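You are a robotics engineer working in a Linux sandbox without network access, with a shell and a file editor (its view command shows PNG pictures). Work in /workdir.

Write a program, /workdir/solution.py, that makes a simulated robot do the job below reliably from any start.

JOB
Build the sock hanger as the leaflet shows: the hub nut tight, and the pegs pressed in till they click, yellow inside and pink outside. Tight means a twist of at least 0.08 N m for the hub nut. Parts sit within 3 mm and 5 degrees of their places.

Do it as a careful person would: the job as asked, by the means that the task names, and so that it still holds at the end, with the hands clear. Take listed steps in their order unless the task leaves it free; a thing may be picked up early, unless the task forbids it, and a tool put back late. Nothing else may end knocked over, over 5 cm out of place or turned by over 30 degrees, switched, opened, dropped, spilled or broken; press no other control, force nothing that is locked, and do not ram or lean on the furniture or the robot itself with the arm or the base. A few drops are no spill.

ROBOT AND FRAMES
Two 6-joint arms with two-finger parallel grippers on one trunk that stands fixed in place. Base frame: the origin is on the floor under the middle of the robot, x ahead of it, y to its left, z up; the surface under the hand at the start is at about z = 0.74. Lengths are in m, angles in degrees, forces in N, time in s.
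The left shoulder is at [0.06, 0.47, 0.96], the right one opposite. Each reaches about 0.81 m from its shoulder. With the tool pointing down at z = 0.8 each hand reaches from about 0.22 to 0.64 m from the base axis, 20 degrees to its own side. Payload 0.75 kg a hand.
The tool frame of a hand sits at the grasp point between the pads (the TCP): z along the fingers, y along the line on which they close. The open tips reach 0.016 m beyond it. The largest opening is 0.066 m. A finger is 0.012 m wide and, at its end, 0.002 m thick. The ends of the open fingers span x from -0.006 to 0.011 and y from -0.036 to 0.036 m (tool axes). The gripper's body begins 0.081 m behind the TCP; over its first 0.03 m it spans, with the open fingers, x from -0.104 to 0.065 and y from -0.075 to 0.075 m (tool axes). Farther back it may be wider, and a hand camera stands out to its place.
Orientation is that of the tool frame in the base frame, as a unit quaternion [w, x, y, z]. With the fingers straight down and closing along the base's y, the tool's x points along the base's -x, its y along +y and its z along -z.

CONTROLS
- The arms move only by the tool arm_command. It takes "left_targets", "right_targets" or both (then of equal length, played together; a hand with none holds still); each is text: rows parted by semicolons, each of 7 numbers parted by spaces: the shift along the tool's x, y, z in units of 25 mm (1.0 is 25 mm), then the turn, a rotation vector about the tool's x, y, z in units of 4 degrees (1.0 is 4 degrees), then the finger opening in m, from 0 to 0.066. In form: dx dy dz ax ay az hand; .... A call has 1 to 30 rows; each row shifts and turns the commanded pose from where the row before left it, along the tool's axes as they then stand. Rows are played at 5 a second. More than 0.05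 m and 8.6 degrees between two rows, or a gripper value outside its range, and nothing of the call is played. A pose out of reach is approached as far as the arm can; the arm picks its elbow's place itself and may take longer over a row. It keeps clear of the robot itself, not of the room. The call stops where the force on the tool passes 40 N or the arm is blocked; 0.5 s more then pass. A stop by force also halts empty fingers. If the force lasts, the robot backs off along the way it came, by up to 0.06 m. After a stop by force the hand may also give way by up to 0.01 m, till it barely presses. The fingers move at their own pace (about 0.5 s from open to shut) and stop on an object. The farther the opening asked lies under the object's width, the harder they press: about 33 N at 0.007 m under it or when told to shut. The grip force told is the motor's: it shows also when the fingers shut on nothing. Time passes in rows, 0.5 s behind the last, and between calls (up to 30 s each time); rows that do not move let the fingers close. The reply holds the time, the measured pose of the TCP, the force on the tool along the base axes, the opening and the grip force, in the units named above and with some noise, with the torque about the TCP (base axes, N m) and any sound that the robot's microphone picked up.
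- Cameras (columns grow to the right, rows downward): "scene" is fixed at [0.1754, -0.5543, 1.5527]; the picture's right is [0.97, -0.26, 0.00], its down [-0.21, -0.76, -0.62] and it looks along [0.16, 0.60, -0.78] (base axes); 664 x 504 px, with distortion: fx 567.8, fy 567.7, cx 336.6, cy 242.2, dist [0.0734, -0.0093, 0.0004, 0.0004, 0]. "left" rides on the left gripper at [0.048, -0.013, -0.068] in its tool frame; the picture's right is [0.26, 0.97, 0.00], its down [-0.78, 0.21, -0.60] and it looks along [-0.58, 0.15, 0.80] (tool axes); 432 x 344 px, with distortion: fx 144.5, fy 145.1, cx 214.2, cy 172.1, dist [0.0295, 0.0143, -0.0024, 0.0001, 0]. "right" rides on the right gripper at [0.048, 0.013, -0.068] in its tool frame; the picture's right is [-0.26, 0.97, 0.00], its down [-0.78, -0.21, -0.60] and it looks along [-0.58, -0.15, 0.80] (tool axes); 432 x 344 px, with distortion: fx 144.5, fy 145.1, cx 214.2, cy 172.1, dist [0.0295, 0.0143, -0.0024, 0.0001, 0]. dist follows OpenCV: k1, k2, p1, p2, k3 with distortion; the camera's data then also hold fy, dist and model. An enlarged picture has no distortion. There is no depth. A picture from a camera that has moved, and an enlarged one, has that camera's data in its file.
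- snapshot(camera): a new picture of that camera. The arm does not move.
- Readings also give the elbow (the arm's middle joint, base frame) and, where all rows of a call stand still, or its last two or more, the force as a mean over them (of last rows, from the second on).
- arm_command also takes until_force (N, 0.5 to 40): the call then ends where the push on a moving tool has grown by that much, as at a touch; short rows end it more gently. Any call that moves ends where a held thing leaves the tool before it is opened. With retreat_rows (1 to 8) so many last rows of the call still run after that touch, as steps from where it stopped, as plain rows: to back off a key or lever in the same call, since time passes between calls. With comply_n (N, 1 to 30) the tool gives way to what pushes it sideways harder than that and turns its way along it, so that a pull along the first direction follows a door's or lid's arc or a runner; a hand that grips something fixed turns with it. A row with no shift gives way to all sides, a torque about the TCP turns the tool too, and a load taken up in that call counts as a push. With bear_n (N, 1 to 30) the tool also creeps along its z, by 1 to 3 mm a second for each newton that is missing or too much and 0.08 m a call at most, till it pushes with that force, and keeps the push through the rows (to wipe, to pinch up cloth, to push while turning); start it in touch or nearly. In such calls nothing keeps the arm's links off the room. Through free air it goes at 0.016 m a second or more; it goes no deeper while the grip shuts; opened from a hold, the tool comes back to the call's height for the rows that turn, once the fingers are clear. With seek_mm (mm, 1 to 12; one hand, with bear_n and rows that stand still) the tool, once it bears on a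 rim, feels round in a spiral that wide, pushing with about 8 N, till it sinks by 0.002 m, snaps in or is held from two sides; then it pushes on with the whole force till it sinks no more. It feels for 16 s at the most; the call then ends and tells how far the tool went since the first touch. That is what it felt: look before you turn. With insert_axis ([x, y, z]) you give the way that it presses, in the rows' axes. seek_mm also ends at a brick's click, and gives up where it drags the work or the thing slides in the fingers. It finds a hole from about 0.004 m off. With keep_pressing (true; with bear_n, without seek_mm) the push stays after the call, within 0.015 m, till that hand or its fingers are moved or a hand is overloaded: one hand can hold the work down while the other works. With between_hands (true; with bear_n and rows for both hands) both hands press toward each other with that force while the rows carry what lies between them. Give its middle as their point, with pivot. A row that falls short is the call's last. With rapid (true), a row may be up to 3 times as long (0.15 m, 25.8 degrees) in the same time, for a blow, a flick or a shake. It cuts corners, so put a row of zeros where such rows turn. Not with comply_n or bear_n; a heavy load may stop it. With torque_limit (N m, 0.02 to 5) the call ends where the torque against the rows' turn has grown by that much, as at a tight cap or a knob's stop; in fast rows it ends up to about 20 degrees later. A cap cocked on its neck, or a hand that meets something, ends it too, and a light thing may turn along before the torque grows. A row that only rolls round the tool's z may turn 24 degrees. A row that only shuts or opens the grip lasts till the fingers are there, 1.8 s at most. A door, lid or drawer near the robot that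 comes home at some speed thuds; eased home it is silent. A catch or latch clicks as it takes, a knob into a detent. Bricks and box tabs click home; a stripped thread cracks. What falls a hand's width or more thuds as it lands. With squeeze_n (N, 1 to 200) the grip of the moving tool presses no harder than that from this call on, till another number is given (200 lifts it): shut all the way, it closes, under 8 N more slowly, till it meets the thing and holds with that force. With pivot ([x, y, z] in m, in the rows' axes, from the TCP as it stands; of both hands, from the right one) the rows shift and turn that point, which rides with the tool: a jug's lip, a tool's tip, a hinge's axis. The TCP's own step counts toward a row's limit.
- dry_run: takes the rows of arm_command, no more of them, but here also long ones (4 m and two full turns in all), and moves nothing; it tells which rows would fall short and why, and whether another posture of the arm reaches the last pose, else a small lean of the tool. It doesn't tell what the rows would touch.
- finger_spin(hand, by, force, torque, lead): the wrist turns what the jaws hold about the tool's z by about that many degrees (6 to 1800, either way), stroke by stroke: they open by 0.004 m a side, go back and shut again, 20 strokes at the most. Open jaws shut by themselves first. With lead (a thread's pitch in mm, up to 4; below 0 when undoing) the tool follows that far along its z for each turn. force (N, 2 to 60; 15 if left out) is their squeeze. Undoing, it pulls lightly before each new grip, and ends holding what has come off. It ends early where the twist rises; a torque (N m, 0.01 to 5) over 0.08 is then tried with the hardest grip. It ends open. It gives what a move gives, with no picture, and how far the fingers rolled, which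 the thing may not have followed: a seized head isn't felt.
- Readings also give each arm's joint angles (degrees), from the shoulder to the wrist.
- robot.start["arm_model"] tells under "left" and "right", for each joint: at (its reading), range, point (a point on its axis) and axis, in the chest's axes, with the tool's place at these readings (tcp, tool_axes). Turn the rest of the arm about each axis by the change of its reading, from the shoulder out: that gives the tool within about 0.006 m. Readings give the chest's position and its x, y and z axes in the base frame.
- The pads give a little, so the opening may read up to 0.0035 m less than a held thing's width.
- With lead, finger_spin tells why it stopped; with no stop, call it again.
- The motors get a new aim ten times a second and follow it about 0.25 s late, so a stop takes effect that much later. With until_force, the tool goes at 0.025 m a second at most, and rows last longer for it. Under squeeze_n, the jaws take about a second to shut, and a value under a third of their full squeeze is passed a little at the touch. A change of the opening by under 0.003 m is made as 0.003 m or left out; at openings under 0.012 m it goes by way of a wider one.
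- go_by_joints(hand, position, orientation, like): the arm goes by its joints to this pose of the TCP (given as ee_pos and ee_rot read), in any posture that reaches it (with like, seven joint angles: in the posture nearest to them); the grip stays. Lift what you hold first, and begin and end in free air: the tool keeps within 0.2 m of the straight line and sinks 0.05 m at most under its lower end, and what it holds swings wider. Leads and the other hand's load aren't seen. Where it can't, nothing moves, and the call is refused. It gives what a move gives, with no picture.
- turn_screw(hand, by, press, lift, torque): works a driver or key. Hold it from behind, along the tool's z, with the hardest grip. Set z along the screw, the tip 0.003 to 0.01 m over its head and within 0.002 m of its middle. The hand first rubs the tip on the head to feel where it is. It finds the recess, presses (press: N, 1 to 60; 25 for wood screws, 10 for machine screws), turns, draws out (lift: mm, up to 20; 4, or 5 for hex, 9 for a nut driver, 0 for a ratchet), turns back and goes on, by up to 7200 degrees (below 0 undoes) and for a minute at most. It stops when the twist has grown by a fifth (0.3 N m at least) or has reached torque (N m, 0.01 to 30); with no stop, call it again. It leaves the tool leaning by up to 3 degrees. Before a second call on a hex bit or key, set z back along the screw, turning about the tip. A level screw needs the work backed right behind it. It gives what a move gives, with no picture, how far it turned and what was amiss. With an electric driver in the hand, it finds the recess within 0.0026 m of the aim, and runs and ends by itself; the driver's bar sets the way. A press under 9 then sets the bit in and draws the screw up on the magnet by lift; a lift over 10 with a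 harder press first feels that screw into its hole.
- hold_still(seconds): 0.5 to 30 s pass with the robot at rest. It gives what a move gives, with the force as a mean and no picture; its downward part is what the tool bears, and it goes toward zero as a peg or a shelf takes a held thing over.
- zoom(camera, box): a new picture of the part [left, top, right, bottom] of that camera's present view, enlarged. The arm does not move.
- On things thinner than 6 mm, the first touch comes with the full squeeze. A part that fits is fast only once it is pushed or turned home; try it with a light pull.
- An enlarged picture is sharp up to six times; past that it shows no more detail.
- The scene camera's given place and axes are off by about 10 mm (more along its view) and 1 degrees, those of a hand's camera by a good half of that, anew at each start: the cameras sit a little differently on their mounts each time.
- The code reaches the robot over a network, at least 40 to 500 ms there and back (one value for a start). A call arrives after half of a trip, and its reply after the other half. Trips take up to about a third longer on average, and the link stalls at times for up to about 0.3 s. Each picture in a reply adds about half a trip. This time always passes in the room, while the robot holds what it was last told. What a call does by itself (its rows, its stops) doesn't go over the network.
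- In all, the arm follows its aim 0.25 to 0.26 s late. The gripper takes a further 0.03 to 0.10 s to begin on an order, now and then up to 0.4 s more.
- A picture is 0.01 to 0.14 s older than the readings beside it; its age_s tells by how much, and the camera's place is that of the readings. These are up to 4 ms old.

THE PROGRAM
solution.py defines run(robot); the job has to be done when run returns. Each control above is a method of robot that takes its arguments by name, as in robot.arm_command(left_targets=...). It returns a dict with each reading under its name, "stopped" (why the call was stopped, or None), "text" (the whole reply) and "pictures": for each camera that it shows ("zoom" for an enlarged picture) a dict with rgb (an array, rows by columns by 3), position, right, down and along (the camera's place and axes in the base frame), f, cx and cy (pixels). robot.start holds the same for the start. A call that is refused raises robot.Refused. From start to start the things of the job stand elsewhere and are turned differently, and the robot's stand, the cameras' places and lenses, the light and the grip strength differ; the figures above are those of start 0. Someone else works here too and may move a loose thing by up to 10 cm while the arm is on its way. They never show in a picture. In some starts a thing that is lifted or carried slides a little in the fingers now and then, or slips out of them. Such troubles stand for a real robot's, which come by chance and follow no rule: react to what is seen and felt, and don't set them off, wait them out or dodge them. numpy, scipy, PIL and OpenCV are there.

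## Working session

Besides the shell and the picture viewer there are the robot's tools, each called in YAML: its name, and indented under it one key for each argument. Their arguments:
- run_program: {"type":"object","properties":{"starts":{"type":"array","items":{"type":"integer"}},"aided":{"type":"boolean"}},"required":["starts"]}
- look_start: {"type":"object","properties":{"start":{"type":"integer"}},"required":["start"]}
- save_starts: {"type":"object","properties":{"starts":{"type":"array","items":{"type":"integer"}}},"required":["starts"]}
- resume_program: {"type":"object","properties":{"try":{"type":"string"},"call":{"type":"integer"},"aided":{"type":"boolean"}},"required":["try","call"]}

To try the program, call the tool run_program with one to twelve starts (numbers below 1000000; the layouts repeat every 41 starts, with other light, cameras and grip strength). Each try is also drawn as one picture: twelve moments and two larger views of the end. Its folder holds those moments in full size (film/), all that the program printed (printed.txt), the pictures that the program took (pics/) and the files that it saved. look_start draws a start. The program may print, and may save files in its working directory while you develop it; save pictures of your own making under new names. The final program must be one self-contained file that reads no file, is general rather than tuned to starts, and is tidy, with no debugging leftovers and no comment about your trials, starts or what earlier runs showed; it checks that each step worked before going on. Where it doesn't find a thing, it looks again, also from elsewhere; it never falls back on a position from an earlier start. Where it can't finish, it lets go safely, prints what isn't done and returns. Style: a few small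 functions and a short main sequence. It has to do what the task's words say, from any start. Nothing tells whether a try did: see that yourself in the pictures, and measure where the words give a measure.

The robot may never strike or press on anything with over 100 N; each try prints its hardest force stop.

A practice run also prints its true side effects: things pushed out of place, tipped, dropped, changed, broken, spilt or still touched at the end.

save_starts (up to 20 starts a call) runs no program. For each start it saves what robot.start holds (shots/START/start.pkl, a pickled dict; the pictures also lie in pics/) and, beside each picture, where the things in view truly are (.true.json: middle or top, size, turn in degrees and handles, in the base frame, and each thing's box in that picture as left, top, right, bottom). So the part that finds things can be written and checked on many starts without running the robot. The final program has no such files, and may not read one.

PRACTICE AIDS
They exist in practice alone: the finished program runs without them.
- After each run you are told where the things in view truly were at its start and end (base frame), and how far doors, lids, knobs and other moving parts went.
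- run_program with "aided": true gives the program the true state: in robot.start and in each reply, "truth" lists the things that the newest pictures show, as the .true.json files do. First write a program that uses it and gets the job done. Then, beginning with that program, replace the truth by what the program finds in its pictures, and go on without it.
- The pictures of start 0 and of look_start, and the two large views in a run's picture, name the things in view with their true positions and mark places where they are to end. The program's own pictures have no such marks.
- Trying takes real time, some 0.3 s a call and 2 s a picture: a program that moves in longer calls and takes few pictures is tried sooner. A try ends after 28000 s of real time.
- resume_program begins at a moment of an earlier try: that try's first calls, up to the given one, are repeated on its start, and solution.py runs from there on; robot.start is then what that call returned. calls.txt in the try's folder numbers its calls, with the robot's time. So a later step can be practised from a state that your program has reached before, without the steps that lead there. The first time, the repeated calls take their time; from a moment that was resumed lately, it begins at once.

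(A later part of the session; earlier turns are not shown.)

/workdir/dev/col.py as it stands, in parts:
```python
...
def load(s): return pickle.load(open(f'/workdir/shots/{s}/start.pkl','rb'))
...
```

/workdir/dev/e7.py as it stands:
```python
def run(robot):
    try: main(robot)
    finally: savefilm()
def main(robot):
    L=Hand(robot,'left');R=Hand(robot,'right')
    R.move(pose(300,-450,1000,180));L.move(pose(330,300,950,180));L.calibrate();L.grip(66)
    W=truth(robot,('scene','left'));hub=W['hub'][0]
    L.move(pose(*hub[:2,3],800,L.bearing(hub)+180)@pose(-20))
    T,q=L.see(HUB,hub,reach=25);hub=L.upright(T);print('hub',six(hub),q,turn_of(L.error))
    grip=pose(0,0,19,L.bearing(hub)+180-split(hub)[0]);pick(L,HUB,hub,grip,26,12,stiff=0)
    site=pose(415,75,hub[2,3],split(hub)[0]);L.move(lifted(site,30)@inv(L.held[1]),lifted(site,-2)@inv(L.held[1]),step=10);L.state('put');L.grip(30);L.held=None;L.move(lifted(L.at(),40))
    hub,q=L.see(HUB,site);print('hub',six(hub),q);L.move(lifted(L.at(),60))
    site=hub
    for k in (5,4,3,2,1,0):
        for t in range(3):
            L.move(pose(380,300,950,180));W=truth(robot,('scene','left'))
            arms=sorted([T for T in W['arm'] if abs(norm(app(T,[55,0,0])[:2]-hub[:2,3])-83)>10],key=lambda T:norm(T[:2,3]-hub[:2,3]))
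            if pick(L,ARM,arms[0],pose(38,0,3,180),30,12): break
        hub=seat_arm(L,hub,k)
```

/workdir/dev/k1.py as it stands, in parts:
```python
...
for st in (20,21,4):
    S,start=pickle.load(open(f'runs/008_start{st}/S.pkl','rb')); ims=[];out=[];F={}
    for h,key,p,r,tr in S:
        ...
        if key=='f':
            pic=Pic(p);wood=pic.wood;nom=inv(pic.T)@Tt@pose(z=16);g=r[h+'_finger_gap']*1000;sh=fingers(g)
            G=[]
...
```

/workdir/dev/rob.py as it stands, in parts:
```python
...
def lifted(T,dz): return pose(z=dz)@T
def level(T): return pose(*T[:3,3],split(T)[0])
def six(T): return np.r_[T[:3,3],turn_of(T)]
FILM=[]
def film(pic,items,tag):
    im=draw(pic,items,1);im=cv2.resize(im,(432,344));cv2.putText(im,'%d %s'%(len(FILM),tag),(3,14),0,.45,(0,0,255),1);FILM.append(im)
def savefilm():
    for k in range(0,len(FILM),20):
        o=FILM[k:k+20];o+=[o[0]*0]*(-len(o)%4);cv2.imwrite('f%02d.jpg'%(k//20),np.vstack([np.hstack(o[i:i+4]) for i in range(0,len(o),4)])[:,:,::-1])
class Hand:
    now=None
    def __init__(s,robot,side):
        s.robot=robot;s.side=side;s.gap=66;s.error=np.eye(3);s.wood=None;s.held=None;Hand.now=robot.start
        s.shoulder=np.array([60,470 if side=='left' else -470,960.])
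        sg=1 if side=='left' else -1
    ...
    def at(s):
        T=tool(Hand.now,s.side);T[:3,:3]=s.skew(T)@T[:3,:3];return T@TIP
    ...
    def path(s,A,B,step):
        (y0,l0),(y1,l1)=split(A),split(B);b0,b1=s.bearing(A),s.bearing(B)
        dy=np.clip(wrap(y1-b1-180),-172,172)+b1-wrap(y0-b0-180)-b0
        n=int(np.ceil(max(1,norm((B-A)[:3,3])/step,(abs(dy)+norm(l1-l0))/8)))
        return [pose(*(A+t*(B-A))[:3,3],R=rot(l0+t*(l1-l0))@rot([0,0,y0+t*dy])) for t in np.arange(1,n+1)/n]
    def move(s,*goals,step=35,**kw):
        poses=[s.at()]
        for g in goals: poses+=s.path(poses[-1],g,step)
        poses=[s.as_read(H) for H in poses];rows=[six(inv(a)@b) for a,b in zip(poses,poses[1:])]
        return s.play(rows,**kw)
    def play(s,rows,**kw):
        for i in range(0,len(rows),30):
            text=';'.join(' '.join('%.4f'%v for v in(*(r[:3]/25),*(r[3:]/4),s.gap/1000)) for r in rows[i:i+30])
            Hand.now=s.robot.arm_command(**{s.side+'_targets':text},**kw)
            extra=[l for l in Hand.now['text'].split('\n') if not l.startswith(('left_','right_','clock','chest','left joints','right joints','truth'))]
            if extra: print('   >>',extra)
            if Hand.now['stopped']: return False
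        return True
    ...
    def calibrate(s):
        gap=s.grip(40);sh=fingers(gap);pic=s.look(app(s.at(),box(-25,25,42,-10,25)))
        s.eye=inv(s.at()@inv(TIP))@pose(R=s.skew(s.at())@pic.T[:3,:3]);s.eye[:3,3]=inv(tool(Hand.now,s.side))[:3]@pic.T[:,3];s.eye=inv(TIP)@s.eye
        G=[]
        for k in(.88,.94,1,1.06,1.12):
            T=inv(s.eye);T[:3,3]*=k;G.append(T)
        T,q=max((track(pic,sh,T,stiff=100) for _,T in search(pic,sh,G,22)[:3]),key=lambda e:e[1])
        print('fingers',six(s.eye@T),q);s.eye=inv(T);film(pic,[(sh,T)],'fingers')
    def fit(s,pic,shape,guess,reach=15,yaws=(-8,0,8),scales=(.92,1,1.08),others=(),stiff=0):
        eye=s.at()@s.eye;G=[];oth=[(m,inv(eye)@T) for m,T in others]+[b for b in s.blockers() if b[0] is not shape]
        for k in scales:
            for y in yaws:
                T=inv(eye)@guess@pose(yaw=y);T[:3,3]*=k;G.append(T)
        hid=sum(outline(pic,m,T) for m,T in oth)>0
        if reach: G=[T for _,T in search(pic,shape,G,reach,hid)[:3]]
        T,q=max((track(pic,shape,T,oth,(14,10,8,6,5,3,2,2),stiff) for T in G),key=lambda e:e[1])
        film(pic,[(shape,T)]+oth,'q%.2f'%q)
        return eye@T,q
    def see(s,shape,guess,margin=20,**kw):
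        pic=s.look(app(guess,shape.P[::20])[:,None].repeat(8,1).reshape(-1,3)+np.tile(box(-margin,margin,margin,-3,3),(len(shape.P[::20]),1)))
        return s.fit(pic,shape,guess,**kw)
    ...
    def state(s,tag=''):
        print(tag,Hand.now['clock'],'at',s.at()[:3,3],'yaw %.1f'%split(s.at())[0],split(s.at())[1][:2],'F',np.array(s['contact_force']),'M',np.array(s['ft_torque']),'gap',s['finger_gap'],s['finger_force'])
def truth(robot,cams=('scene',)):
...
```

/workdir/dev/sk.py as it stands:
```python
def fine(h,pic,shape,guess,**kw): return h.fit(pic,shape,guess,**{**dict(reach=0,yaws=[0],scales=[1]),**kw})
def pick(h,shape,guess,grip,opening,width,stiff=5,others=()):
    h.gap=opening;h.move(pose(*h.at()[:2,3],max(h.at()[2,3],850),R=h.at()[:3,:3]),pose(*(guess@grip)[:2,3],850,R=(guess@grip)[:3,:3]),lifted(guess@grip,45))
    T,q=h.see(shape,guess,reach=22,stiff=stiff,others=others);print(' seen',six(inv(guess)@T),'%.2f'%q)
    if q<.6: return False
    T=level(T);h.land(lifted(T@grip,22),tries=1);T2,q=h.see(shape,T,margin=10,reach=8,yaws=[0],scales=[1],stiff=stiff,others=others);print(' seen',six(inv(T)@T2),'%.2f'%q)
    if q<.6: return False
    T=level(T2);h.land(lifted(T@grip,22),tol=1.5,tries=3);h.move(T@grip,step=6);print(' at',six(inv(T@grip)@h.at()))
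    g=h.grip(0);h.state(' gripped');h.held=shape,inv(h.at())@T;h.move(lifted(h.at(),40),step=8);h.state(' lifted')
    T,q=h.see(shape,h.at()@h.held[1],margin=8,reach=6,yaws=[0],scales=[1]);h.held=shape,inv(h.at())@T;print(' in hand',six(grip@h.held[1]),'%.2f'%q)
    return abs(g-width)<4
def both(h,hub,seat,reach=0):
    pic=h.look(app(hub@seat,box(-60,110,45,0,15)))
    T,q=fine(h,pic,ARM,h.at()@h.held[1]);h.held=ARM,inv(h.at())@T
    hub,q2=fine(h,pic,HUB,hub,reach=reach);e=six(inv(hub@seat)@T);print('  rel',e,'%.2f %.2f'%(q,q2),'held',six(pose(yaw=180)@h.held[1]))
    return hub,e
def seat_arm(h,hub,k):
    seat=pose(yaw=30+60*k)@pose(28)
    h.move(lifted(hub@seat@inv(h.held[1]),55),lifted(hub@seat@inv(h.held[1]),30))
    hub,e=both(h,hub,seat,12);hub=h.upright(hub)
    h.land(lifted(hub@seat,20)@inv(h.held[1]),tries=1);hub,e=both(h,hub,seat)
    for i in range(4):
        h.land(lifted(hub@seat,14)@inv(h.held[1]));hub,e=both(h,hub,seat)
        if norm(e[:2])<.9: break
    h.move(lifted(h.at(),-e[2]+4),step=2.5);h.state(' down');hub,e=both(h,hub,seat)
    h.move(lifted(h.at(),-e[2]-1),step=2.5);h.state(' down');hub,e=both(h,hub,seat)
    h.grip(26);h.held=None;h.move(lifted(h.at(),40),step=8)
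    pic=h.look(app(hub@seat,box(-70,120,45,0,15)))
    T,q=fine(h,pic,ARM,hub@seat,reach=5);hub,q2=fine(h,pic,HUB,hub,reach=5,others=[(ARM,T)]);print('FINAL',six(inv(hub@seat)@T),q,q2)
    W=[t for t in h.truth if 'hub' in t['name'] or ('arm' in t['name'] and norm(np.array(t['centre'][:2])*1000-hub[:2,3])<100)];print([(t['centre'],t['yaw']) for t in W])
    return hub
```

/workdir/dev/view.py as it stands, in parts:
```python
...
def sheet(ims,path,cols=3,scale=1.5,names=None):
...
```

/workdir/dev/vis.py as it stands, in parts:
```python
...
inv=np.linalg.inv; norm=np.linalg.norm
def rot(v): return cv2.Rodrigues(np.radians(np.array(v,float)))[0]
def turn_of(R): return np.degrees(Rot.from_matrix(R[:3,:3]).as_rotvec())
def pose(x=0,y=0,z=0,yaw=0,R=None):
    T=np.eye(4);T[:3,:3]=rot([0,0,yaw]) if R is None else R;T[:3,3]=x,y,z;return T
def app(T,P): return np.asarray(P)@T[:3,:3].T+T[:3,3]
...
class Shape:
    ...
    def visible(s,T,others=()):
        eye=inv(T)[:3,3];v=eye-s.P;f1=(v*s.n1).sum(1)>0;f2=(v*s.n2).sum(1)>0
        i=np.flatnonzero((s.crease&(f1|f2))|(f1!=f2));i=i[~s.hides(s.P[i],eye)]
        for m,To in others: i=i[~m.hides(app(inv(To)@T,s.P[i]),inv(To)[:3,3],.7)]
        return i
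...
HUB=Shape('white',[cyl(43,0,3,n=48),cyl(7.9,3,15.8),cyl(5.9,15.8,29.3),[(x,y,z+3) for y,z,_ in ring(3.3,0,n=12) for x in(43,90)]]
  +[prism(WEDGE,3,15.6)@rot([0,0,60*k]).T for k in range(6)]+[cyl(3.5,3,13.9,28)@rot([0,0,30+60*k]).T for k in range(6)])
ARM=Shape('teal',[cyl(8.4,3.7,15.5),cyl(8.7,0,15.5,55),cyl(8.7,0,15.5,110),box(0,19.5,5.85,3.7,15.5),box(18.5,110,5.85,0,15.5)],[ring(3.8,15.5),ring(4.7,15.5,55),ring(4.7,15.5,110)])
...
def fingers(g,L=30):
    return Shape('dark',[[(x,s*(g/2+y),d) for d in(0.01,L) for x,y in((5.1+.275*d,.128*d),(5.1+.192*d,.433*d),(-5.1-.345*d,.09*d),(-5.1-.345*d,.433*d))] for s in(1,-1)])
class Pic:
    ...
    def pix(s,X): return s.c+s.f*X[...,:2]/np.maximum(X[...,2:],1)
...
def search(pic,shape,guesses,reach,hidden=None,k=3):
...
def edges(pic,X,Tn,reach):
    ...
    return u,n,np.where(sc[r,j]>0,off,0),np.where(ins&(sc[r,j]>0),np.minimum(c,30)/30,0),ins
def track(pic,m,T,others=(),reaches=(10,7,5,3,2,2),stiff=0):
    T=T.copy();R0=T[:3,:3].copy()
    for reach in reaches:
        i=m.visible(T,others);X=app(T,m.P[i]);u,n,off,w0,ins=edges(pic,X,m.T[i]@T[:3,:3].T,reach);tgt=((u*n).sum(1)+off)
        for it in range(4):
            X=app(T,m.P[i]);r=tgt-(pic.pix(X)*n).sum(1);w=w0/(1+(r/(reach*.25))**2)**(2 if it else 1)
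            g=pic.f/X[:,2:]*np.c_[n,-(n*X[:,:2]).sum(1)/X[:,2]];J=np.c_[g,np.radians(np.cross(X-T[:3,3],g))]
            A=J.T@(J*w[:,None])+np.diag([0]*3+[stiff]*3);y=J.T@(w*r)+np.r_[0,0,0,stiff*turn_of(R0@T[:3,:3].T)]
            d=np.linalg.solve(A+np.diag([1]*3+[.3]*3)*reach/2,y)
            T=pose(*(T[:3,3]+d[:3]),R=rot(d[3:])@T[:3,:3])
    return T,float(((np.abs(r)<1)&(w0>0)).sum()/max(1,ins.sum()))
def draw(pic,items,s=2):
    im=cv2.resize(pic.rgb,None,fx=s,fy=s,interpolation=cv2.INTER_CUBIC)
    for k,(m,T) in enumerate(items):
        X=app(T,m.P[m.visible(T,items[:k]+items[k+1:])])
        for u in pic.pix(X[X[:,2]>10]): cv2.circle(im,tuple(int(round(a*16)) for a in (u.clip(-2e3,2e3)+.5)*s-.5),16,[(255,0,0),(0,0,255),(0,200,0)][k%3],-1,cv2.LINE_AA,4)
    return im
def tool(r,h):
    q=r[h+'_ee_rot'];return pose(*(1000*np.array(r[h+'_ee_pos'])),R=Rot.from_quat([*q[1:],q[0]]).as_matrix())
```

```bash
cd /workdir; grep -v '>>.*out of reach' runs/013_start0/printed.txt | grep -v "stops so far: .'\]$" | cut -c1-150 | head -120; grep -n -i 'stop' runs/013_start0/printed.txt | grep -v "\['stops\|out of reach" | cut -c1-300 | head
```

```text
fingers [ 9.25  2.58  5.96  0.01 -0.    0.05] 0.45701357466063347
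hub [370.17  27.56 732.68  -0.     0.   -47.07] 0.8770491803278688 [-2.17 -1.44  0.  ]
 seen [ 1.12  0.45  0.41 -0.02 -0.68 -0.08] 0.86
   land 1 [ 2.52  0.72 -0.46]
 seen [-0.41 -0.14 -0.2  -0.17 -0.59 -0.07] 0.86
   land 2 [-0.   -1.34 -0.5 ]
 at [-1.04  0.82  3.68  0.08  0.49 -0.05]
 gripped 28.6 at [370.6   25.73 756.37] yaw 124.8 [-0.45 -0.21] F [0.5 0.8 5.7] M [-0.03  0.07  0.  ] gap 0.0102 33.1
 lifted 30.5 at [365.22  33.52 774.64] yaw 124.9 [1.68 1.14] F [ 0.8  0.3 -3.9] M [-0.02 -0.02 -0.02] gap 0.0102 33.3
 in hand [-0.1   2.33 -4.48  0.11 -1.73  0.63] 0.88
put 34.3 at [417.66  63.94 772.98] yaw 124.7 [-0.43 -0.03] F [-0.5  0.8  1. ] M [ 0.06  0.03 -0.02] gap 0.0102 32.7
hub [419.17  64.72 732.37  -0.24  -0.86 -46.64] 0.8686868686868687
 seen [ 2.21  3.33 -7.27 -0.27  0.39 -2.59] 0.90
   land 1 [-1.06  0.03 -0.11]
 seen [ 0.01 -0.73  1.64 -0.7   0.53 -0.21] 0.90
   land 1 [ 0.77 -0.92  1.13]
 at [-0.08  1.28  2.13  0.08  0.15 -0.  ]
 gripped 57.7 at [501.2  171.73 739.42] yaw -93.6 [-0.27 -0.47] F [ 3.6 -1.4 10.4] M [ 0.09  0.19 -0.06] gap 0.0109 33.5
 lifted 59.6 at [494.56 176.06 759.15] yaw -93.6 [0.92 1.11] F [ 3.6 -1.9 -3.4] M [-0.02 -0.1   0.  ] gap 0.0109 33.0
 in hand [ 0.64  1.84 -1.77  1.27  1.5   0.4 ] 0.85
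  rel [-0.55  1.11 43.34  5.08 -1.71 -0.34] 0.82 0.92 held [-37.35   2.95  -4.96   4.86   1.52   0.31]
   land 1 [-2.67  0.57 19.61]
  rel [ 0.12 -0.74 42.09  3.64 -1.48 -0.88] 0.81 0.91 held [-37.35   2.96  -4.99   4.89   1.54   0.27]
   land 6 [-2.62  7.89 13.21]
  rel [-7.61 -0.87 27.27 -3.82 -0.36  0.  ] 0.83 0.87 held [-37.31   1.93  -4.77   0.56   1.52   0.15]
   land 6 [ 2.73  3.82 19.06]
  rel [-3.1   4.13 32.56  6.91 -0.42 -1.56] 0.71 0.87 held [-37.28   3.52  -4.64   6.34   1.49  -1.19]
   land 6 [ 0.53  8.43 18.86]
  rel [-8.12  4.53 33.3   1.4  -0.33  0.74] 0.84 0.89 held [-37.34   3.21  -4.83   5.06   1.61   0.02]
   land 6 [ 0.21  6.48 17.24]
  rel [-5.73  1.56 31.37  1.22  0.76 -0.88] 0.68 0.88 held [-37.39   3.48  -3.73   5.66   3.43  -1.23]
 down 108.9 at [433.71   4.24 750.14] yaw 104.3 [-4.43  2.84] F [ 0.3 -0.6  1.9] M [0.06 0.01 0.07] gap 0.0109 33.1
  rel [-4.29  0.91 12.09 -4.61  1.05  0.48] 0.90 0.81 held [-37.46   1.98  -3.72   0.41   3.59   0.02]
 down 110.7 at [433.6    4.49 749.65] yaw 104.3 [-4.27  2.86] F [0.2 0.3 3.9] M [ 0.21 -0.01  0.06] gap 0.0109 33.2
  rel [-4.48  0.84 11.81 -4.71  1.21  0.41] 0.90 0.84 held [-37.44   1.98  -3.77   0.3    3.62  -0.01]
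FINAL [-6.66 -0.44 12.54 -1.92  5.99  0.57] 0.9246753246753247 0.8771551724137931
[([0.448, 0.031, 0.755], -134.0), ([0.435, -0.01, 0.754], -74.0)]
 seen [ 3.04  3.32 -6.32 -0.13  0.23 -2.22] 0.85
   land 1 [2.02 2.56 1.  ]
 seen [-0.33  0.7   0.12 -0.3   0.4  -0.21] 0.89
   land 1 [-0.6   0.06 -2.1 ]
 at [0.21 0.71 2.79 0.17 0.1  0.19]
 gripped 134.3 at [371.73 158.07 739.49] yaw 175.4 [-0.41 -0.08] F [-2.2  0.4  6.8] M [0.05 0.1  0.06] gap 0.0109 33.2
 lifted 136.4 at [366.   164.25 764.08] yaw 175.3 [0.9  1.12] F [ 1.6 -1.9 -2.7] M [-0.03 -0.08  0.  ] gap 0.0109 33.1
 in hand [ 0.28  2.08 -2.65  0.3   0.56 -0.05] 0.87
  rel [-7.17  5.3  38.91  7.17  0.82 -0.01] 0.61 0.77 held [-37.92   4.09  -4.76   7.44   1.41  -1.23]
   land 1 [ 3.09 -3.21  4.69]
  rel [ 0.54  4.62 24.64 -2.37 -1.47  0.76] 0.78 0.76 held [-37.53   3.42  -5.98   5.13  -0.23  -0.24]
   land 6 [ 0.39 -1.47 -0.03]
  rel [ 1.77  0.72 12.97 -1.54  0.49 -0.21] 0.86 0.31 held [-37.73   1.95  -5.47   0.12   0.9    0.05]
   land 6 [ 1.99 -0.94  3.76]
  rel [ 0.37  3.97 15.03  4.07  2.48  0.96] 0.80 0.26 held [-37.76   2.52  -5.45   2.16   0.95  -0.06]
   land 6 [-0.64 -0.34  1.32]
  rel [ 1.26  3.41 13.07 -6.57  5.66  1.47] 0.86 0.42 held [-37.71   3.2   -5.61   4.77   0.82  -0.06]
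   land 6 [-0.07  0.71  0.1 ]
  rel [ 0.61  2.03 14.7  -2.4   0.61  0.75] 0.85 0.45 held [-37.74   3.24  -5.44   4.89   1.05  -0.15]
 down 226.1 at [363.02  26.69 754.56] yaw 40.7 [-4.78  6.4 ] F [-1.3  1.7  2.2] M [ 0.01 -0.01  0.03] gap 0.0109 32.6
  rel [-0.16  0.4   7.46 -7.78 -1.79  0.44] 0.83 0.46 held [-37.75   2.01  -5.22   0.47   1.22   0.01]
 down 228.5 at [361.83  27.93 743.96] yaw 40.6 [-4.28  6.71] F [-3.9  6.3  1.8] M [0.09 0.   0.02] gap 0.0109 32.9
  rel [-1.92 -2.08 -0.96 -7.92  8.84  3.44] 0.89 0.42 held [-37.79   1.91  -5.14   0.28   1.3    0.05]
FINAL [  3.35   1.37   3.28   8.88 -15.85   3.19] 0.4851190476190476 0.8056537102473498
[([0.442, 0.034, 0.755], -142.0), ([0.433, -0.009, 0.748], -73.0), ([0.351, 0.017, 0.748], -137.0)]
 seen [ 1.53  4.55 -5.34 -0.28 -0.15 -2.83] 0.84
   land 1 [ 2.55  1.08 -2.45]
 seen [ 0.19  0.44 -0.82 -0.58 -0.11 -0.17] 0.87
   land 1 [-0.73  0.11 -0.64]
 at [ 0.62  1.63  3.07  0.12 -0.19  0.02]
 gripped 255.5 at [271.95 194.96 739.56] yaw 67.4 [1.22 0.85] F [-9.1  8.6 21.4] M [ 0.25  0.24 -0.05] gap 0.0109 33.4
 lifted 257.4 at [274.1  197.6  769.16] yaw 67.9 [1.3  0.91] F [ 0.4 -0.3 -2.6] M [-0.03 -0.04  0.01] gap 0.0109 32.7
 in hand [ 1.61  2.06 -3.56  2.36 -1.5   0.45] 0.83
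  rel [-6.66  1.65 37.68  1.99  0.07  0.59] 0.79 0.80 held [-36.4    2.73  -6.65   4.53  -1.48   0.42]
   land 1 [ 4.11 -3.36  0.93]
  rel [-4.16  0.94 21.55 -4.38  1.27 -0.17] 0.84 0.83 held [-36.36   1.89  -6.61   1.17  -1.56   0.28]
   land 4 [0.26 0.   0.53]
  rel [-1.02  1.84 14.85 -0.78  0.04  1.82] 0.89 0.81 held [-36.36   1.91  -6.59   0.73  -1.54   0.21]
   land 3 [-0.39 -0.15  0.55]
  rel [ 0.04  1.51 14.62  0.32 -0.05  0.96] 0.92 0.80 held [-36.38   1.94  -6.73   0.52  -1.59   0.15]
   land 6 [-1.12  1.23 -0.6 ]
  rel [ 1.31  1.19 13.36 -1.15  0.26  0.42] 0.95 0.75 held [-36.42   1.98  -6.91  -0.08  -1.67   0.02]
   land 4 [ 0.15 -0.25 -0.1 ]
  rel [-0.78  1.52 14.57  0.71  0.44  0.87] 0.93 0.81 held [-36.37   1.99  -6.71   0.38  -1.56   0.08]
 down 323.8 at [354.21 103.38 741.42] yaw -28.3 [-2.57 -0.49] F [0.  0.5 1.8] M [ 0.03  0.07 -0.02] gap 0.0109 33.2
  rel [-0.18 -0.03  3.15  0.13  0.58  0.13] 0.96 0.78 held [-36.39   1.95  -6.93  -0.05  -1.72   0.01]
 down 325.8 at [354.18 103.59 739.51] yaw -28.3 [-2.54 -0.38] F [-2.1  3.1  8.1] M [0.14 0.14 0.04] gap 0.0109 33.0
  rel [ 0.15 -0.07  1.29  0.6   0.43  0.17] 0.96 0.80 held [-36.43   1.98  -6.86   0.11  -1.66   0.01]
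FINAL [ 0.33  1.89 -0.87  4.37 -0.62 -0.23] 0.8465608465608465 0.8121827411167513
[([0.44, 0.035, 0.755], -146.0), ([0.338, 0.11, 0.748], 154.0), ([0.432, -0.006, 0.748], -73.0), ([0.352, 0.019, 0.748], -134.0)]
 seen [ 2.37  4.77 -6.15  0.21  0.85 -2.83] 0.96
   land 1 [-0.36  2.39 -0.26]
 seen [ 0.16 -0.25 -0.48 -0.    0.82 -0.22] 0.94
   land 1 [-1.24 -0.08 -0.98]
 at [ 0.67 -1.71  3.63 -0.45  0.02 -0.02]
 gripped 352.1 at [369.62 304.16 739.7 ] yaw -132.2 [0.11 0.22] F [-5.2  3.7 13.6] M [-0.01  0.02 -0.06] gap 0.0109 32.7
 lifted 354.0 at [365.57 306.17 766.83] yaw -131.8 [0.56 1.19] F [ 1.5 -0.4 -3.1] M [-0.05 -0.07 -0.05] gap 0.0109 33.3
 in hand [ 1.26  2.82 -1.67  0.9   1.91 -1.01] 0.93
  rel [-4.57  0.8  35.77  3.95  0.87 -0.92] 0.74 0.80 held [-36.77   4.25  -4.19   6.27   2.42  -1.85]
   land 1 [ 4.74 -2.81  2.2 ]
  rel [-2.77 -4.68 22.24 -0.45  0.07  1.36] 0.80 0.86 held [-36.7    3.89  -4.72   5.58   1.98  -0.81]
   land 6 [ 0.03 -0.24  0.87]
  rel [ 0.45 -1.19 14.76 -1.49  0.2   0.56] 0.78 0.76 held [-36.71   3.5   -5.2    5.2    1.46  -0.39]
   land 1 [ 0.31 -0.09 -0.46]
  rel [-0.56 -1.57 14.39 -4.87  0.64 -0.05] 0.85 0.77 held [-36.7    2.12  -4.78   0.27   1.89  -0.21]
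   land 3 [-0.06  0.26 -0.57]
  rel [-0.04 -0.47 13.41 -0.08 -0.22  0.21] 0.86 0.76 held [-36.75   2.06  -4.77   0.2    1.91  -0.12]
 down 395.4 at [409.96 142.56 742.87] yaw -88.0 [2.33 0.23] F [0.  0.4 0.9] M [ 0.01  0.08 -0.06] gap 0.0109 32.9
  rel [ 0.12 -0.32  3.33 -0.06 -0.48  0.08] 0.89 0.82 held [-36.78   2.01  -4.82  -0.08   1.89  -0.14]
 down 397.4 at [410.39 141.99 739.58] yaw -88.0 [2.09 0.15] F [0.2 1.7 3.7] M [-0.03  0.08  0.01] gap 0.0109 33.1
  rel [-0.33 -0.56  0.35 -0.75 -0.14  0.1 ] 0.92 0.77 held [-36.82   2.03  -4.9   -0.65   1.82  -0.19]
FINAL [ 0.06 -0.26  0.93 -0.91  0.66  1.09] 0.9108108108108108 0.8
[([0.44, 0.035, 0.755], -146.0), ([0.338, 0.11, 0.748], 154.0), ([0.406, 0.157, 0.748], 95.0), ([0.432, -0.006, 0.748], -73.0), ([0.352, 0.019, 0.748]
 seen [ 3.07  3.27 -5.55 -0.14 -0.15 -2.87] 0.89
   land 1 [1.76 2.07 2.16]
 seen [-0.53  0.28 -1.42 -0.69 -0.28 -0.1 ] 0.92
   land 1 [-0.23 -0.35  0.16]
 at [ 0.19 -0.37  3.77 -0.36 -0.03 -0.12]
 gripped 421.2 at [504.48 326.15 739.71] yaw -92.1 [-0.2  -0.77] F [ 0.4 -0.4 11.6] M [ 0.05  0.18 -0.03] gap 0.0109 33.2
 lifted 423.1 at [494.94 329.06 762.17] yaw -91.9 [0.57 1.57] F [ 3.8 -1.7 -4.1] M [-0.08 -0.05 -0.02] gap 0.0109 33.0
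 in hand [ 0.17  3.5  -4.72  5.19 -0.87  0.13] 0.84
  rel [-1.3  -0.74 41.16 -1.38  1.51  0.57] 0.83 0.88 held [-38.07   2.86  -6.03   4.72   0.27   0.41]
   land 1 [-0.73  0.41 -1.91]
```

View /workdir/runs/013_start0/film.png

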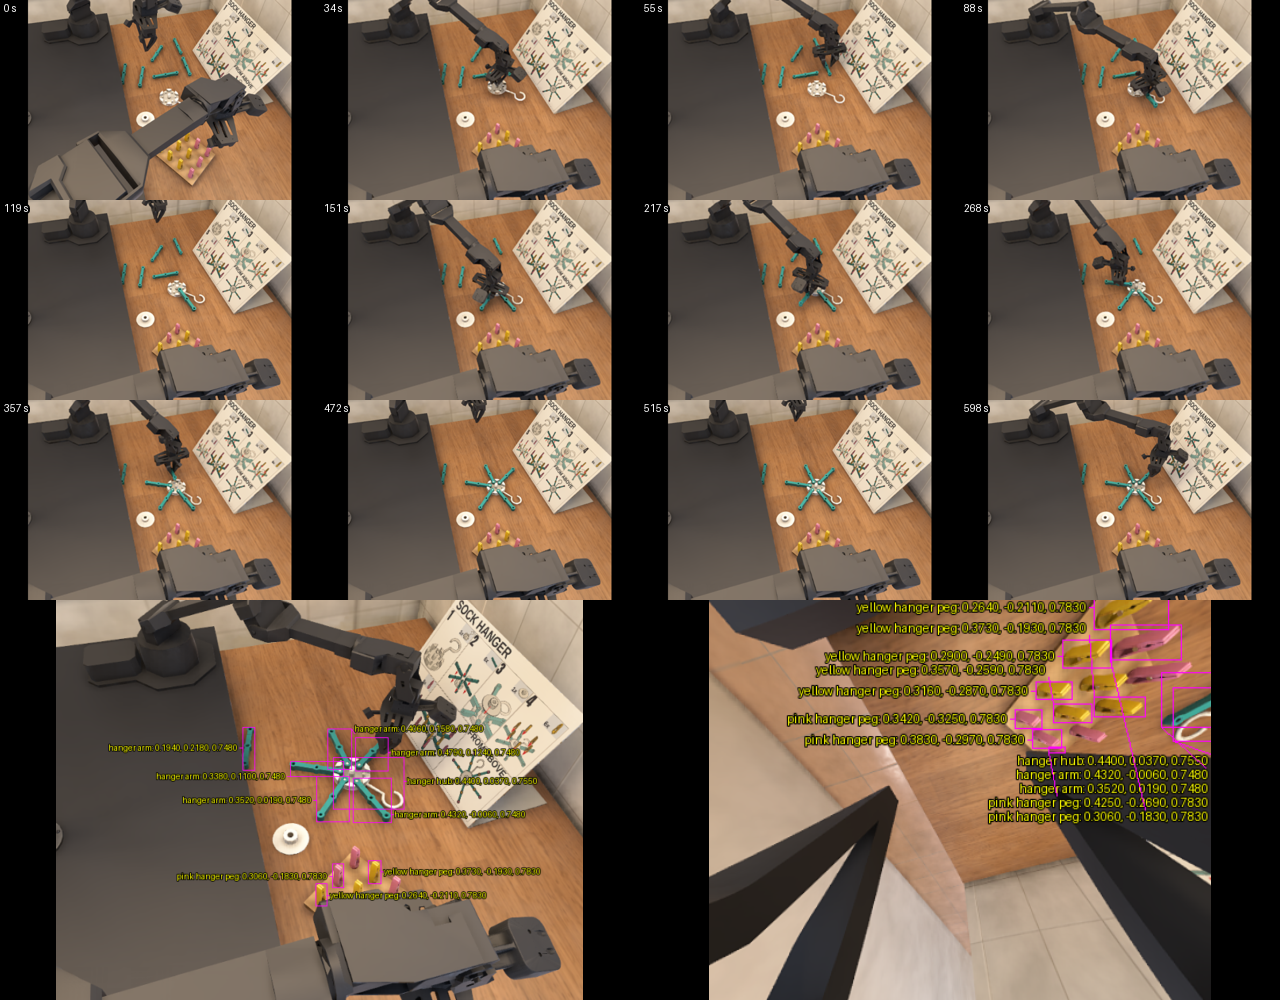

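```bash
cd /workdir; python - <<'E'
import cv2,numpy as np
a=cv2.imread('runs/013_start0/f00.jpg');t=lambda k:a[344*(k//4):344*(k//4+1),432*(k%4):432*(k%4+1)]
cv2.imwrite('dev/a.png',np.hstack([cv2.resize(t(k),None,fx=1.6,fy=1.6) for k in (0,4,8)]))
E
grep -n -i 'stop' runs/013_start0/printed.txt | cut -c1-330 | head -3; grep -n -i 'stop' runs/013_start0/calls.txt | cut -c1-200 | head
```

```text
169:   >> ['stops so far: 1', "stopped in row 17 (left hand): the arm was blocked (arm near the robot's body); the commanded pose is now the measured one"]
171:   >> ["left hand out of reach, approached as far as the arm can: row 15 (row 15: the arm would meet the robot's body; short by 0.004 m and 0.0 degrees)", 'stops so far: 1']
174:   >> ["left hand out of reach, approached as far as the arm can: row 1 (row 1: the arm would meet the robot's body; short by 0.003 m and 0.0 degrees)", 'stops so far: 1']
```

View /workdir/dev/a.png

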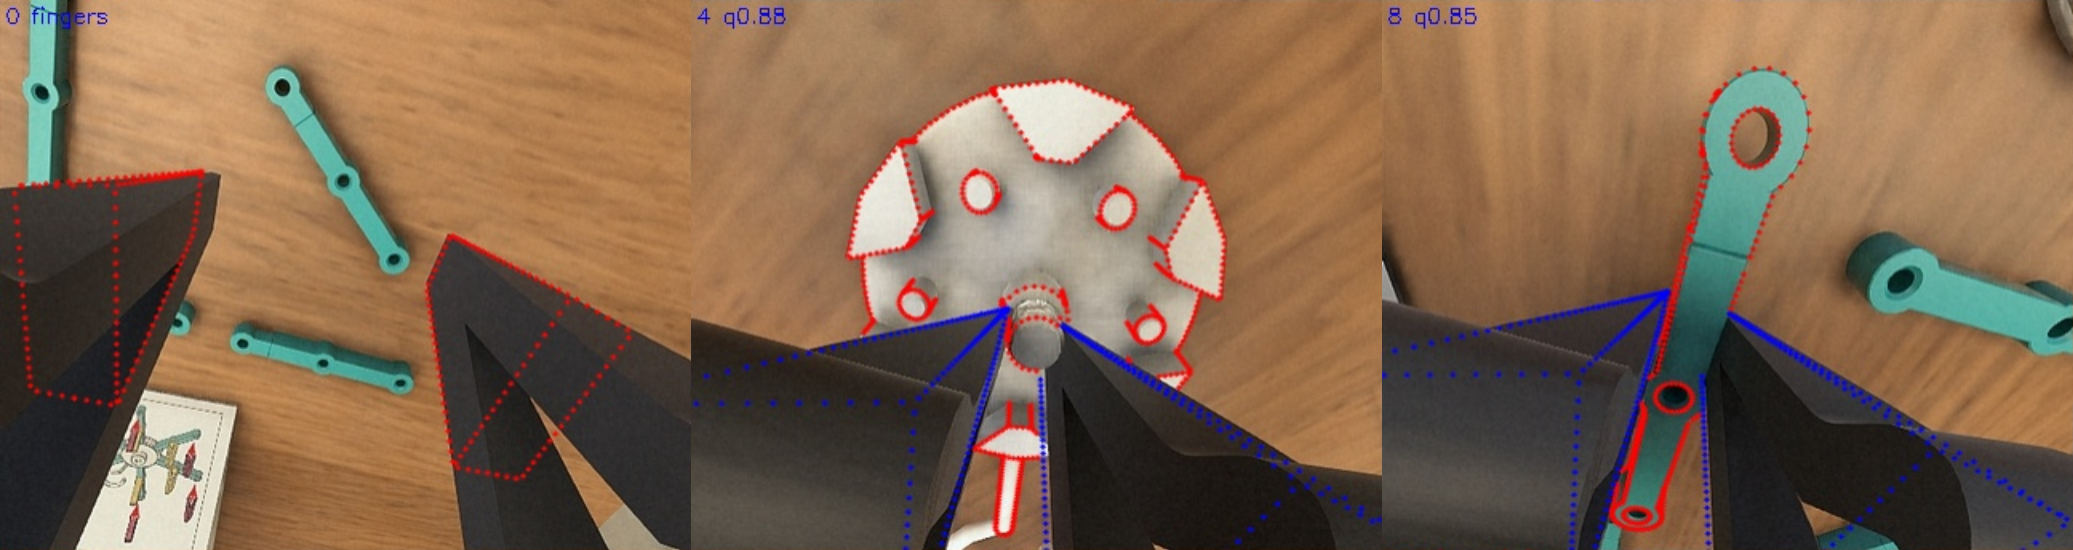

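```bash
cd /workdir; python - <<'E'
s=open('dev/vis.py').read()
a=s.index("def track(");b=s.index("def draw(")
s=s[:a]+'''def six(T): return np.r_[T[:3,3],turn_of(T)]
def track(pic,m,T,others=(),reaches=(10,7,5,3,2,2),stiff=0,ref=None):
    ref=T if ref is None else ref;stiff=np.zeros(6)+stiff
    for reach in reaches:
        i=m.visible(T,others);P=m.P[i];u,n,off,w0,ins=edges(pic,app(T,P),m.T[i]@T[:3,:3].T,reach);tgt=((u*n).sum(1)+off)
        for it in range(4):
            X=app(T,P);r=tgt-(pic.pix(X)*n).sum(1);w=w0/(1+(r/(reach*.25))**2)**(2 if it else 1)
            g=pic.f/X[:,2:]*np.c_[n,-(n*X[:,:2]).sum(1)/X[:,2]]@T[:3,:3];J=np.c_[g,np.radians(np.cross(P,g))]
            d=np.linalg.solve(J.T@(J*w[:,None])+np.diag(stiff+np.repeat([1,.3],3)*reach/2),J.T@(w*r)+stiff*six(inv(T)@ref))
            T=T@pose(*d[:3],R=rot(d[3:]))
    return T,float(((np.abs(r)<1)&(w0>0)).sum()/max(1,ins.sum()))
'''+s[b:]
open('dev/vis.py','w').write(s)
s=open('dev/rob.py').read()
s=s.replace("def six(T): return np.r_[T[:3,3],turn_of(T)]\n","")
s=s.replace("""        T,q=max((track(pic,sh,T,stiff=100) for _,T in search(pic,sh,G,22)[:3]),key=lambda e:e[1])""","""        pic.im=np.minimum(pic.im.max(2,keepdims=True).repeat(3,2),135).clip(75)*2
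        T,q=max((track(pic,sh,T,stiff=[0,0,0,300,300,300]) for _,T in search(pic,sh,G,22)[:3]),key=lambda e:e[1])""")
s=s.replace("others=(),stiff=0):\n        eye","others=(),stiff=0,ref=None):\n        eye").replace("(14,10,8,6,5,3,2,2),stiff)","(14,10,8,6,5,3,2,2),stiff,None if ref is None else inv(eye)@ref)")
s=s.replace("'right joints','truth'","'right joints','truth','stops so'")
open('dev/rob.py','w').write(s)
s=open('dev/sk.py').read()
s=s.replace("stiff=5,others=()):","stiff=(0,0,0,20,3,0),others=()):")
s=s.replace("h.move(lifted(h.at(),40),step=8);h.state(' lifted')","h.move(lifted(h.at(),55),step=8);h.state(' lifted')")
s=s.replace("T,q=h.see(shape,h.at()@h.held[1],margin=8,reach=6,yaws=[0],scales=[1]);","T,q=h.see(shape,h.at()@h.held[1],margin=8,reach=6,yaws=[0],scales=[1],stiff=[0,0,0,30,0,0] if shape is ARM else 0,ref=h.at()@inv(grip));")
s=s.replace("T,q=fine(h,pic,ARM,h.at()@h.held[1]);h.held","T,q=fine(h,pic,ARM,h.at()@h.held[1],stiff=[0,0,0,30,0,0],ref=h.at()@pose(yaw=180));h.held")
s=s.replace("hub,q2=fine(h,pic,HUB,hub,reach=reach);","hub,q2=fine(h,pic,HUB,hub,reach=reach,others=[(ARM,hub@S) for S in DONE]);")
s=s.replace("others=[(ARM,T)]);print('FINAL'","others=[(ARM,T)]+[(ARM,hub@S) for S in DONE]);DONE.append(inv(hub)@T);print('FINAL'")
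s=s.replace("T,q=fine(h,pic,ARM,hub@seat,reach=5);","T,q=fine(h,pic,ARM,hub@seat,reach=5,stiff=[0,0,0,30,0,0]);")
s=s.replace("def fine(","DONE=[]\ndef fine(").replace("h.move(lifted(h.at(),40),step=8)\n","h.move(lifted(h.at(),55),step=8)\n")
open('dev/sk.py','w').write(s)
s=open('dev/e7.py').read()
s=s.replace("site=pose(415,75,","site=pose(440,185,").replace("stiff=0)","stiff=0)").replace("for k in (5,4,3,2,1,0)","for k in (0,1,2,3,4,5)").replace("lifted(site,30)","lifted(site,40)").replace("lifted(site,-2)","lifted(site,-4)").replace("L.move(lifted(L.at(),40))","L.move(lifted(L.at(),55))")
s=s.replace("    W=truth(robot,('scene','left'));hub","""    for row in ('0 0 1 0 0 0 .03','5 -4 8.4 0 0 0 .03','-12 0 0 0 0 0 .03'):
        r=robot.dry_run(left_targets=row);print({k:v for k,v in r.items() if not k.startswith(('left','right','chest'))})
    W=truth(robot,('scene','left'));hub""")
open('dev/e7.py','w').write(s)
E
cat > dev/k4.py <<'E'
import sys; sys.path.insert(0,'dev')
from vis import *; from view import sheet; import json,glob
ims=[]
TIP=pose(3.6,0,16,R=rot([180,0,0]))
L=[]
for st in (20,21,4):
    S,start=pickle.load(open(f'runs/008_start{st}/S.pkl','rb'));L+=[(h,p,r) for h,key,p,r,tr in S if key=='f']
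for f in('006',):
    S=pickle.load(open(f'runs/{f}_start16/S.pkl','rb'));L+=[('left',S['fl40'][1],S['fl40'][2]),('right',S['fr40'][1],S['fr40'][2]),('left',S['fl20'][1],S['fl20'][2]),('right',S['fr20'][1],S['fr20'][2]),('left',S['fl66'][1],S['fl66'][2])]
for h,p,r in L:
    pic=Pic(p);nom=inv(pic.T)@tool(r,h)@TIP;sh=fingers(r[h+'_finger_gap']*1000);G=[]
    for k in(.88,.94,1,1.06,1.12):
        T=nom.copy();T[:3,3]*=k;G.append(T)
    pic.im=np.minimum(pic.im.max(2,keepdims=True).repeat(3,2),135).clip(75)*2
    c=search(pic,sh,G,22);R=[track(pic,sh,T,stiff=[0,0,0,300,300,300]) for _,T in c[:3]];print(h,[(six(inv(nom)@T)[:3],round(q,2)) for T,q in R]);ims.append(draw(pic,[(sh,max(R,key=lambda e:e[1])[0])]))
sheet(ims,'dev/a.png',4,1)
E
python dev/k4.py; cat dev/vis.py dev/rob.py dev/sk.py dev/e7.py > solution.py
```

```text
left [(array([2.38, 3.99, 0.83]), 0.39), (array([2.38, 3.99, 0.83]), 0.39), (array([2.38, 3.99, 0.83]), 0.38)]
right [(array([-3.86,  4.53, -2.94]), 0.39), (array([0.84, 2.57, 9.46]), 0.24), (array([-3.86,  4.53, -2.94]), 0.39)]
left [(array([ 0.47,  3.69, -0.39]), 0.36), (array([ 0.41,  3.7 , -0.63]), 0.35), (array([ 0.41,  3.7 , -0.63]), 0.35)]
right [(array([-3.94, -1.17,  4.45]), 0.31), (array([-3.91, -1.13,  3.93]), 0.28), (array([-5.49, -1.43,  0.32]), 0.24)]
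left [(array([-2.52, -2.18,  4.74]), 0.41), (array([-2.52, -2.18,  4.75]), 0.41), (array([-2.51, -2.18,  4.77]), 0.41)]
right [(array([ 3.02, -1.43,  8.62]), 0.24), (array([-0.8 , -0.25, -1.75]), 0.43), (array([-0.79, -0.26, -1.74]), 0.43)]
left [(array([-4.26,  0.5 ,  7.88]), 0.24), (array([-9.1 , -0.86, -3.67]), 0.39), (array([-9.1 , -0.86, -3.67]), 0.39)]
right [(array([ 9.04, -2.14,  8.47]), 0.55), (array([ 9.04, -2.14,  8.47]), 0.55), (array([ 6.79, -0.26,  2.82]), 0.35)]
left [(array([-5.8 ,  0.35,  3.1 ]), 0.33), (array([-8.13, -0.61, -2.14]), 0.4), (array([-8.16, -0.62, -2.23]), 0.39)]
right [(array([ 9.04, -2.23,  8.6 ]), 0.57), (array([ 9.04, -2.23,  8.6 ]), 0.56), (array([ 6.54, -0.75,  2.1 ]), 0.36)]
left [(array([-9.4 , -1.13, -4.34]), 0.46), (array([-9.4 , -1.13, -4.33]), 0.46), (array([-9.4 , -1.13, -4.34]), 0.46)]
```

run_program:
  starts: [16]
  aided: true

```text
start 16: the program ran to its end; ended at 375 s after 199 calls; force stops 0; side effects: none; picture: runs/014_start16/film.png
truly, at the start (base frame, m): hanger hub middle [0.494, 0.154, 0.755], turned -13.0 degrees; hanger arm middle [0.23, 0.358, 0.748], turned -106.0 degrees; hanger arm middle [0.309, 0.311, 0.748], turned -85.0 degrees; hanger arm middle [0.432, 0.396, 0.748], turned 10.0 degrees; hanger arm middle [0.513, 0.315, 0.748], turned -26.0 degrees; hanger arm middle [0.6, 0.45, 0.748], turned -16.0 degrees; hanger arm middle [0.321, 0.147, 0.748], turned -113.0 degrees; yellow hanger peg middle [0.4, -0.175, 0.783], turned 28.0 degrees; pink hanger peg middle [0.443, -0.256, 0.783], turned 28.0 degrees; yellow hanger peg middle [0.312, -0.222, 0.783], turned 28.0 degrees; pink hanger peg middle [0.355, -0.303, 0.783], turned 28.0 degrees; yellow hanger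 peg middle [0.333, -0.263, 0.783], turned 28.0 degrees; pink hanger peg middle [0.334, -0.158, 0.783], turned 28.0 degrees; yellow hanger peg middle [0.378, -0.239, 0.783], turned 28.0 degrees; pink hanger peg middle [0.399, -0.28, 0.783], turned 28.0 degrees; yellow hanger peg middle [0.29, -0.181, 0.783], turned 28.0 degrees
truly, at the end (base frame, m): hanger hub middle [0.451, 0.222, 0.755], turned -14.0 degrees; hanger arm middle [0.52, 0.156, 0.748], turned -15.0 degrees; hanger arm middle [0.464, 0.093, 0.754], turned -74.0 degrees; hanger arm middle [0.382, 0.117, 0.748], turned -134.0 degrees; hanger arm middle [0.359, 0.197, 0.748], turned 165.0 degrees; hanger arm middle [0.497, 0.236, 0.748], turned 45.0 degrees; hanger arm middle [0.418, 0.256, 0.748], turned 104.0 degrees; yellow hanger peg middle [0.4, -0.175, 0.783], turned 28.0 degrees; pink hanger peg middle [0.443, -0.256, 0.783], turned 28.0 degrees; yellow hanger peg middle [0.312, -0.222, 0.783], turned 28.0 degrees; pink hanger peg middle [0.355, -0.303, 0.783], turned 28.0 degrees; yellow hanger peg middle [0.333, -0.263, 0.783], turned 28.0 degrees; pink hanger peg middle [0.334, -0.158, 0.783], turned 28.0 degrees; yellow hanger peg middle [0.378, -0.239, 0.783], turned 28.0 degrees; pink hanger peg middle [0.399, -0.28, 0.783], turned 28.0 degrees; yellow hanger peg middle [0.29, -0.181, 0.783], turned 28.0 degrees
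.80 held [-38.13   0.12  -9.02   0.    -0.6   -0.05]
   land 4 [-0.07 -0.59 -0.43]
  rel [ 0.33 -0.66 13.    0.77  0.15  0.28] 0.95 0.83 held [-38.15   0.04  -8.91  -0.02  -0.57   0.01]
 down 320.1 at [505.15 157.57 752.84] yaw 167.5 [0.67 0.49] F [0.  1.  1.9] M [ 0.02  0.03 -0.03] gap 0.0109 29.1
  rel [-0.7  -0.05  2.61  0.88 -0.2   0.36] 0.98 0.81 held [-38.05   0.1   -9.12  -0.03  -1.08  -0.12]
 down 322.2 at [505.05 157.77 749.04] yaw 167.5 [0.67 0.49] F [ 1.4 -0.2  1.9] M [ 0.07  0.07 -0.05] gap 0.0109 28.9
  rel [-0.14 -0.42  1.02  0.83 -0.    0.5 ] 0.95 0.83 held [-38.17   0.03  -8.83  -0.01  -0.76  -0.04]
FINAL [-0.19 -0.43  0.01 -0.87  0.27  0.31] 0.8136482939632546 0.8508604206500956
[([0.452, 0.222, 0.755], -15.0), ([0.521, 0.155, 0.748], -14.0), ([0.465, 0.093, 0.754], -75.0), ([0.382, 0.117, 0.748], -135.0), ([0.36, 0.197, 0.748], 165.0), ([0.419, 0.256, 0.748], 105.0)]
 seen [0.94 0.25 0.94 0.09 0.23 1.59] 0.87
   land 1 [2.64 0.46 2.05]
 seen [ 0.15 -0.7  -0.73  0.08  0.27 -0.  ] 0.84
   land 3 [ 0.12  0.42 -0.11]
 at [-0.95  0.6   2.18 -0.23  0.09  0.03]
 gripped 351.6 at [584.92 454.32 744.3 ] yaw 165.6 [ 0.1  -0.02] F [-6.   0.2  4.6] M [-0.03 -0.26 -0.02] gap 0.0109 29.0
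 lifted 353.9 at [575.08 454.36 780.06] yaw 165.7 [0.27 2.27] F [ 0.1  0.5 -4. ] M [ 0.01 -0.08 -0.02] gap 0.0109 29.5
 in hand [-0.42  0.16 -2.01  0.03 -0.78  0.  ] 0.88
  rel [ 3.55 -5.02 43.25 -0.33 -2.11 -0.6 ] 0.85 0.85 held [-38.56   0.17  -4.89   0.02  -0.52  -0.18]
   land 1 [4.01 1.79 0.68]
  rel [ 3.89 -2.26 21.2  -0.5   0.29  0.61] 0.93 0.86 held [-38.66   0.06  -4.58   0.01  -0.34  -0.06]
   land 1 [-0.48 -0.23  0.73]
  rel [-0.59  0.16 15.91 -0.65 -0.55 -0.07] 0.91 0.84 held [-38.69  -0.01  -4.02   0.03  -0.3   -0.04]
 down 367.0 at [485.66 223.28 745.41] yaw -133.4 [-0.02  0.25] F [-1.4  1.4  1.7] M [ 0.03  0.11 -0.05] gap 0.0109 29.3
  rel [-0.44  0.04  1.14  0.26 -0.13 -0.72] 0.90 0.86 held [-38.64   0.02  -4.56  -0.02  -0.54   0.05]
 down 368.9 at [485.56 223.18 744.41] yaw -133.4 [-0.02  0.25] F [-5.2  2.4  5.1] M [-0.11  0.11 -0.06] gap 0.0109 29.2
  rel [-0.47  0.15 -0.04  0.18 -0.07 -0.74] 0.90 0.83 held [-38.6    0.07  -4.64  -0.03  -0.53  -0.  ]
FINAL [-0.7   0.21  0.9  -0.32  0.56 -0.9 ] 0.8333333333333334 0.8954869358669834
[([0.451, 0.222, 0.755], -14.0), ([0.52, 0.156, 0.748], -15.0), ([0.464, 0.093, 0.754], -74.0), ([0.382, 0.117, 0.748], -134.0), ([0.359, 0.197, 0.748], 165.0), ([0.497, 0.236, 0.748], 45.0), ([0.418, 0.256, 0.748], 104.0)]
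```

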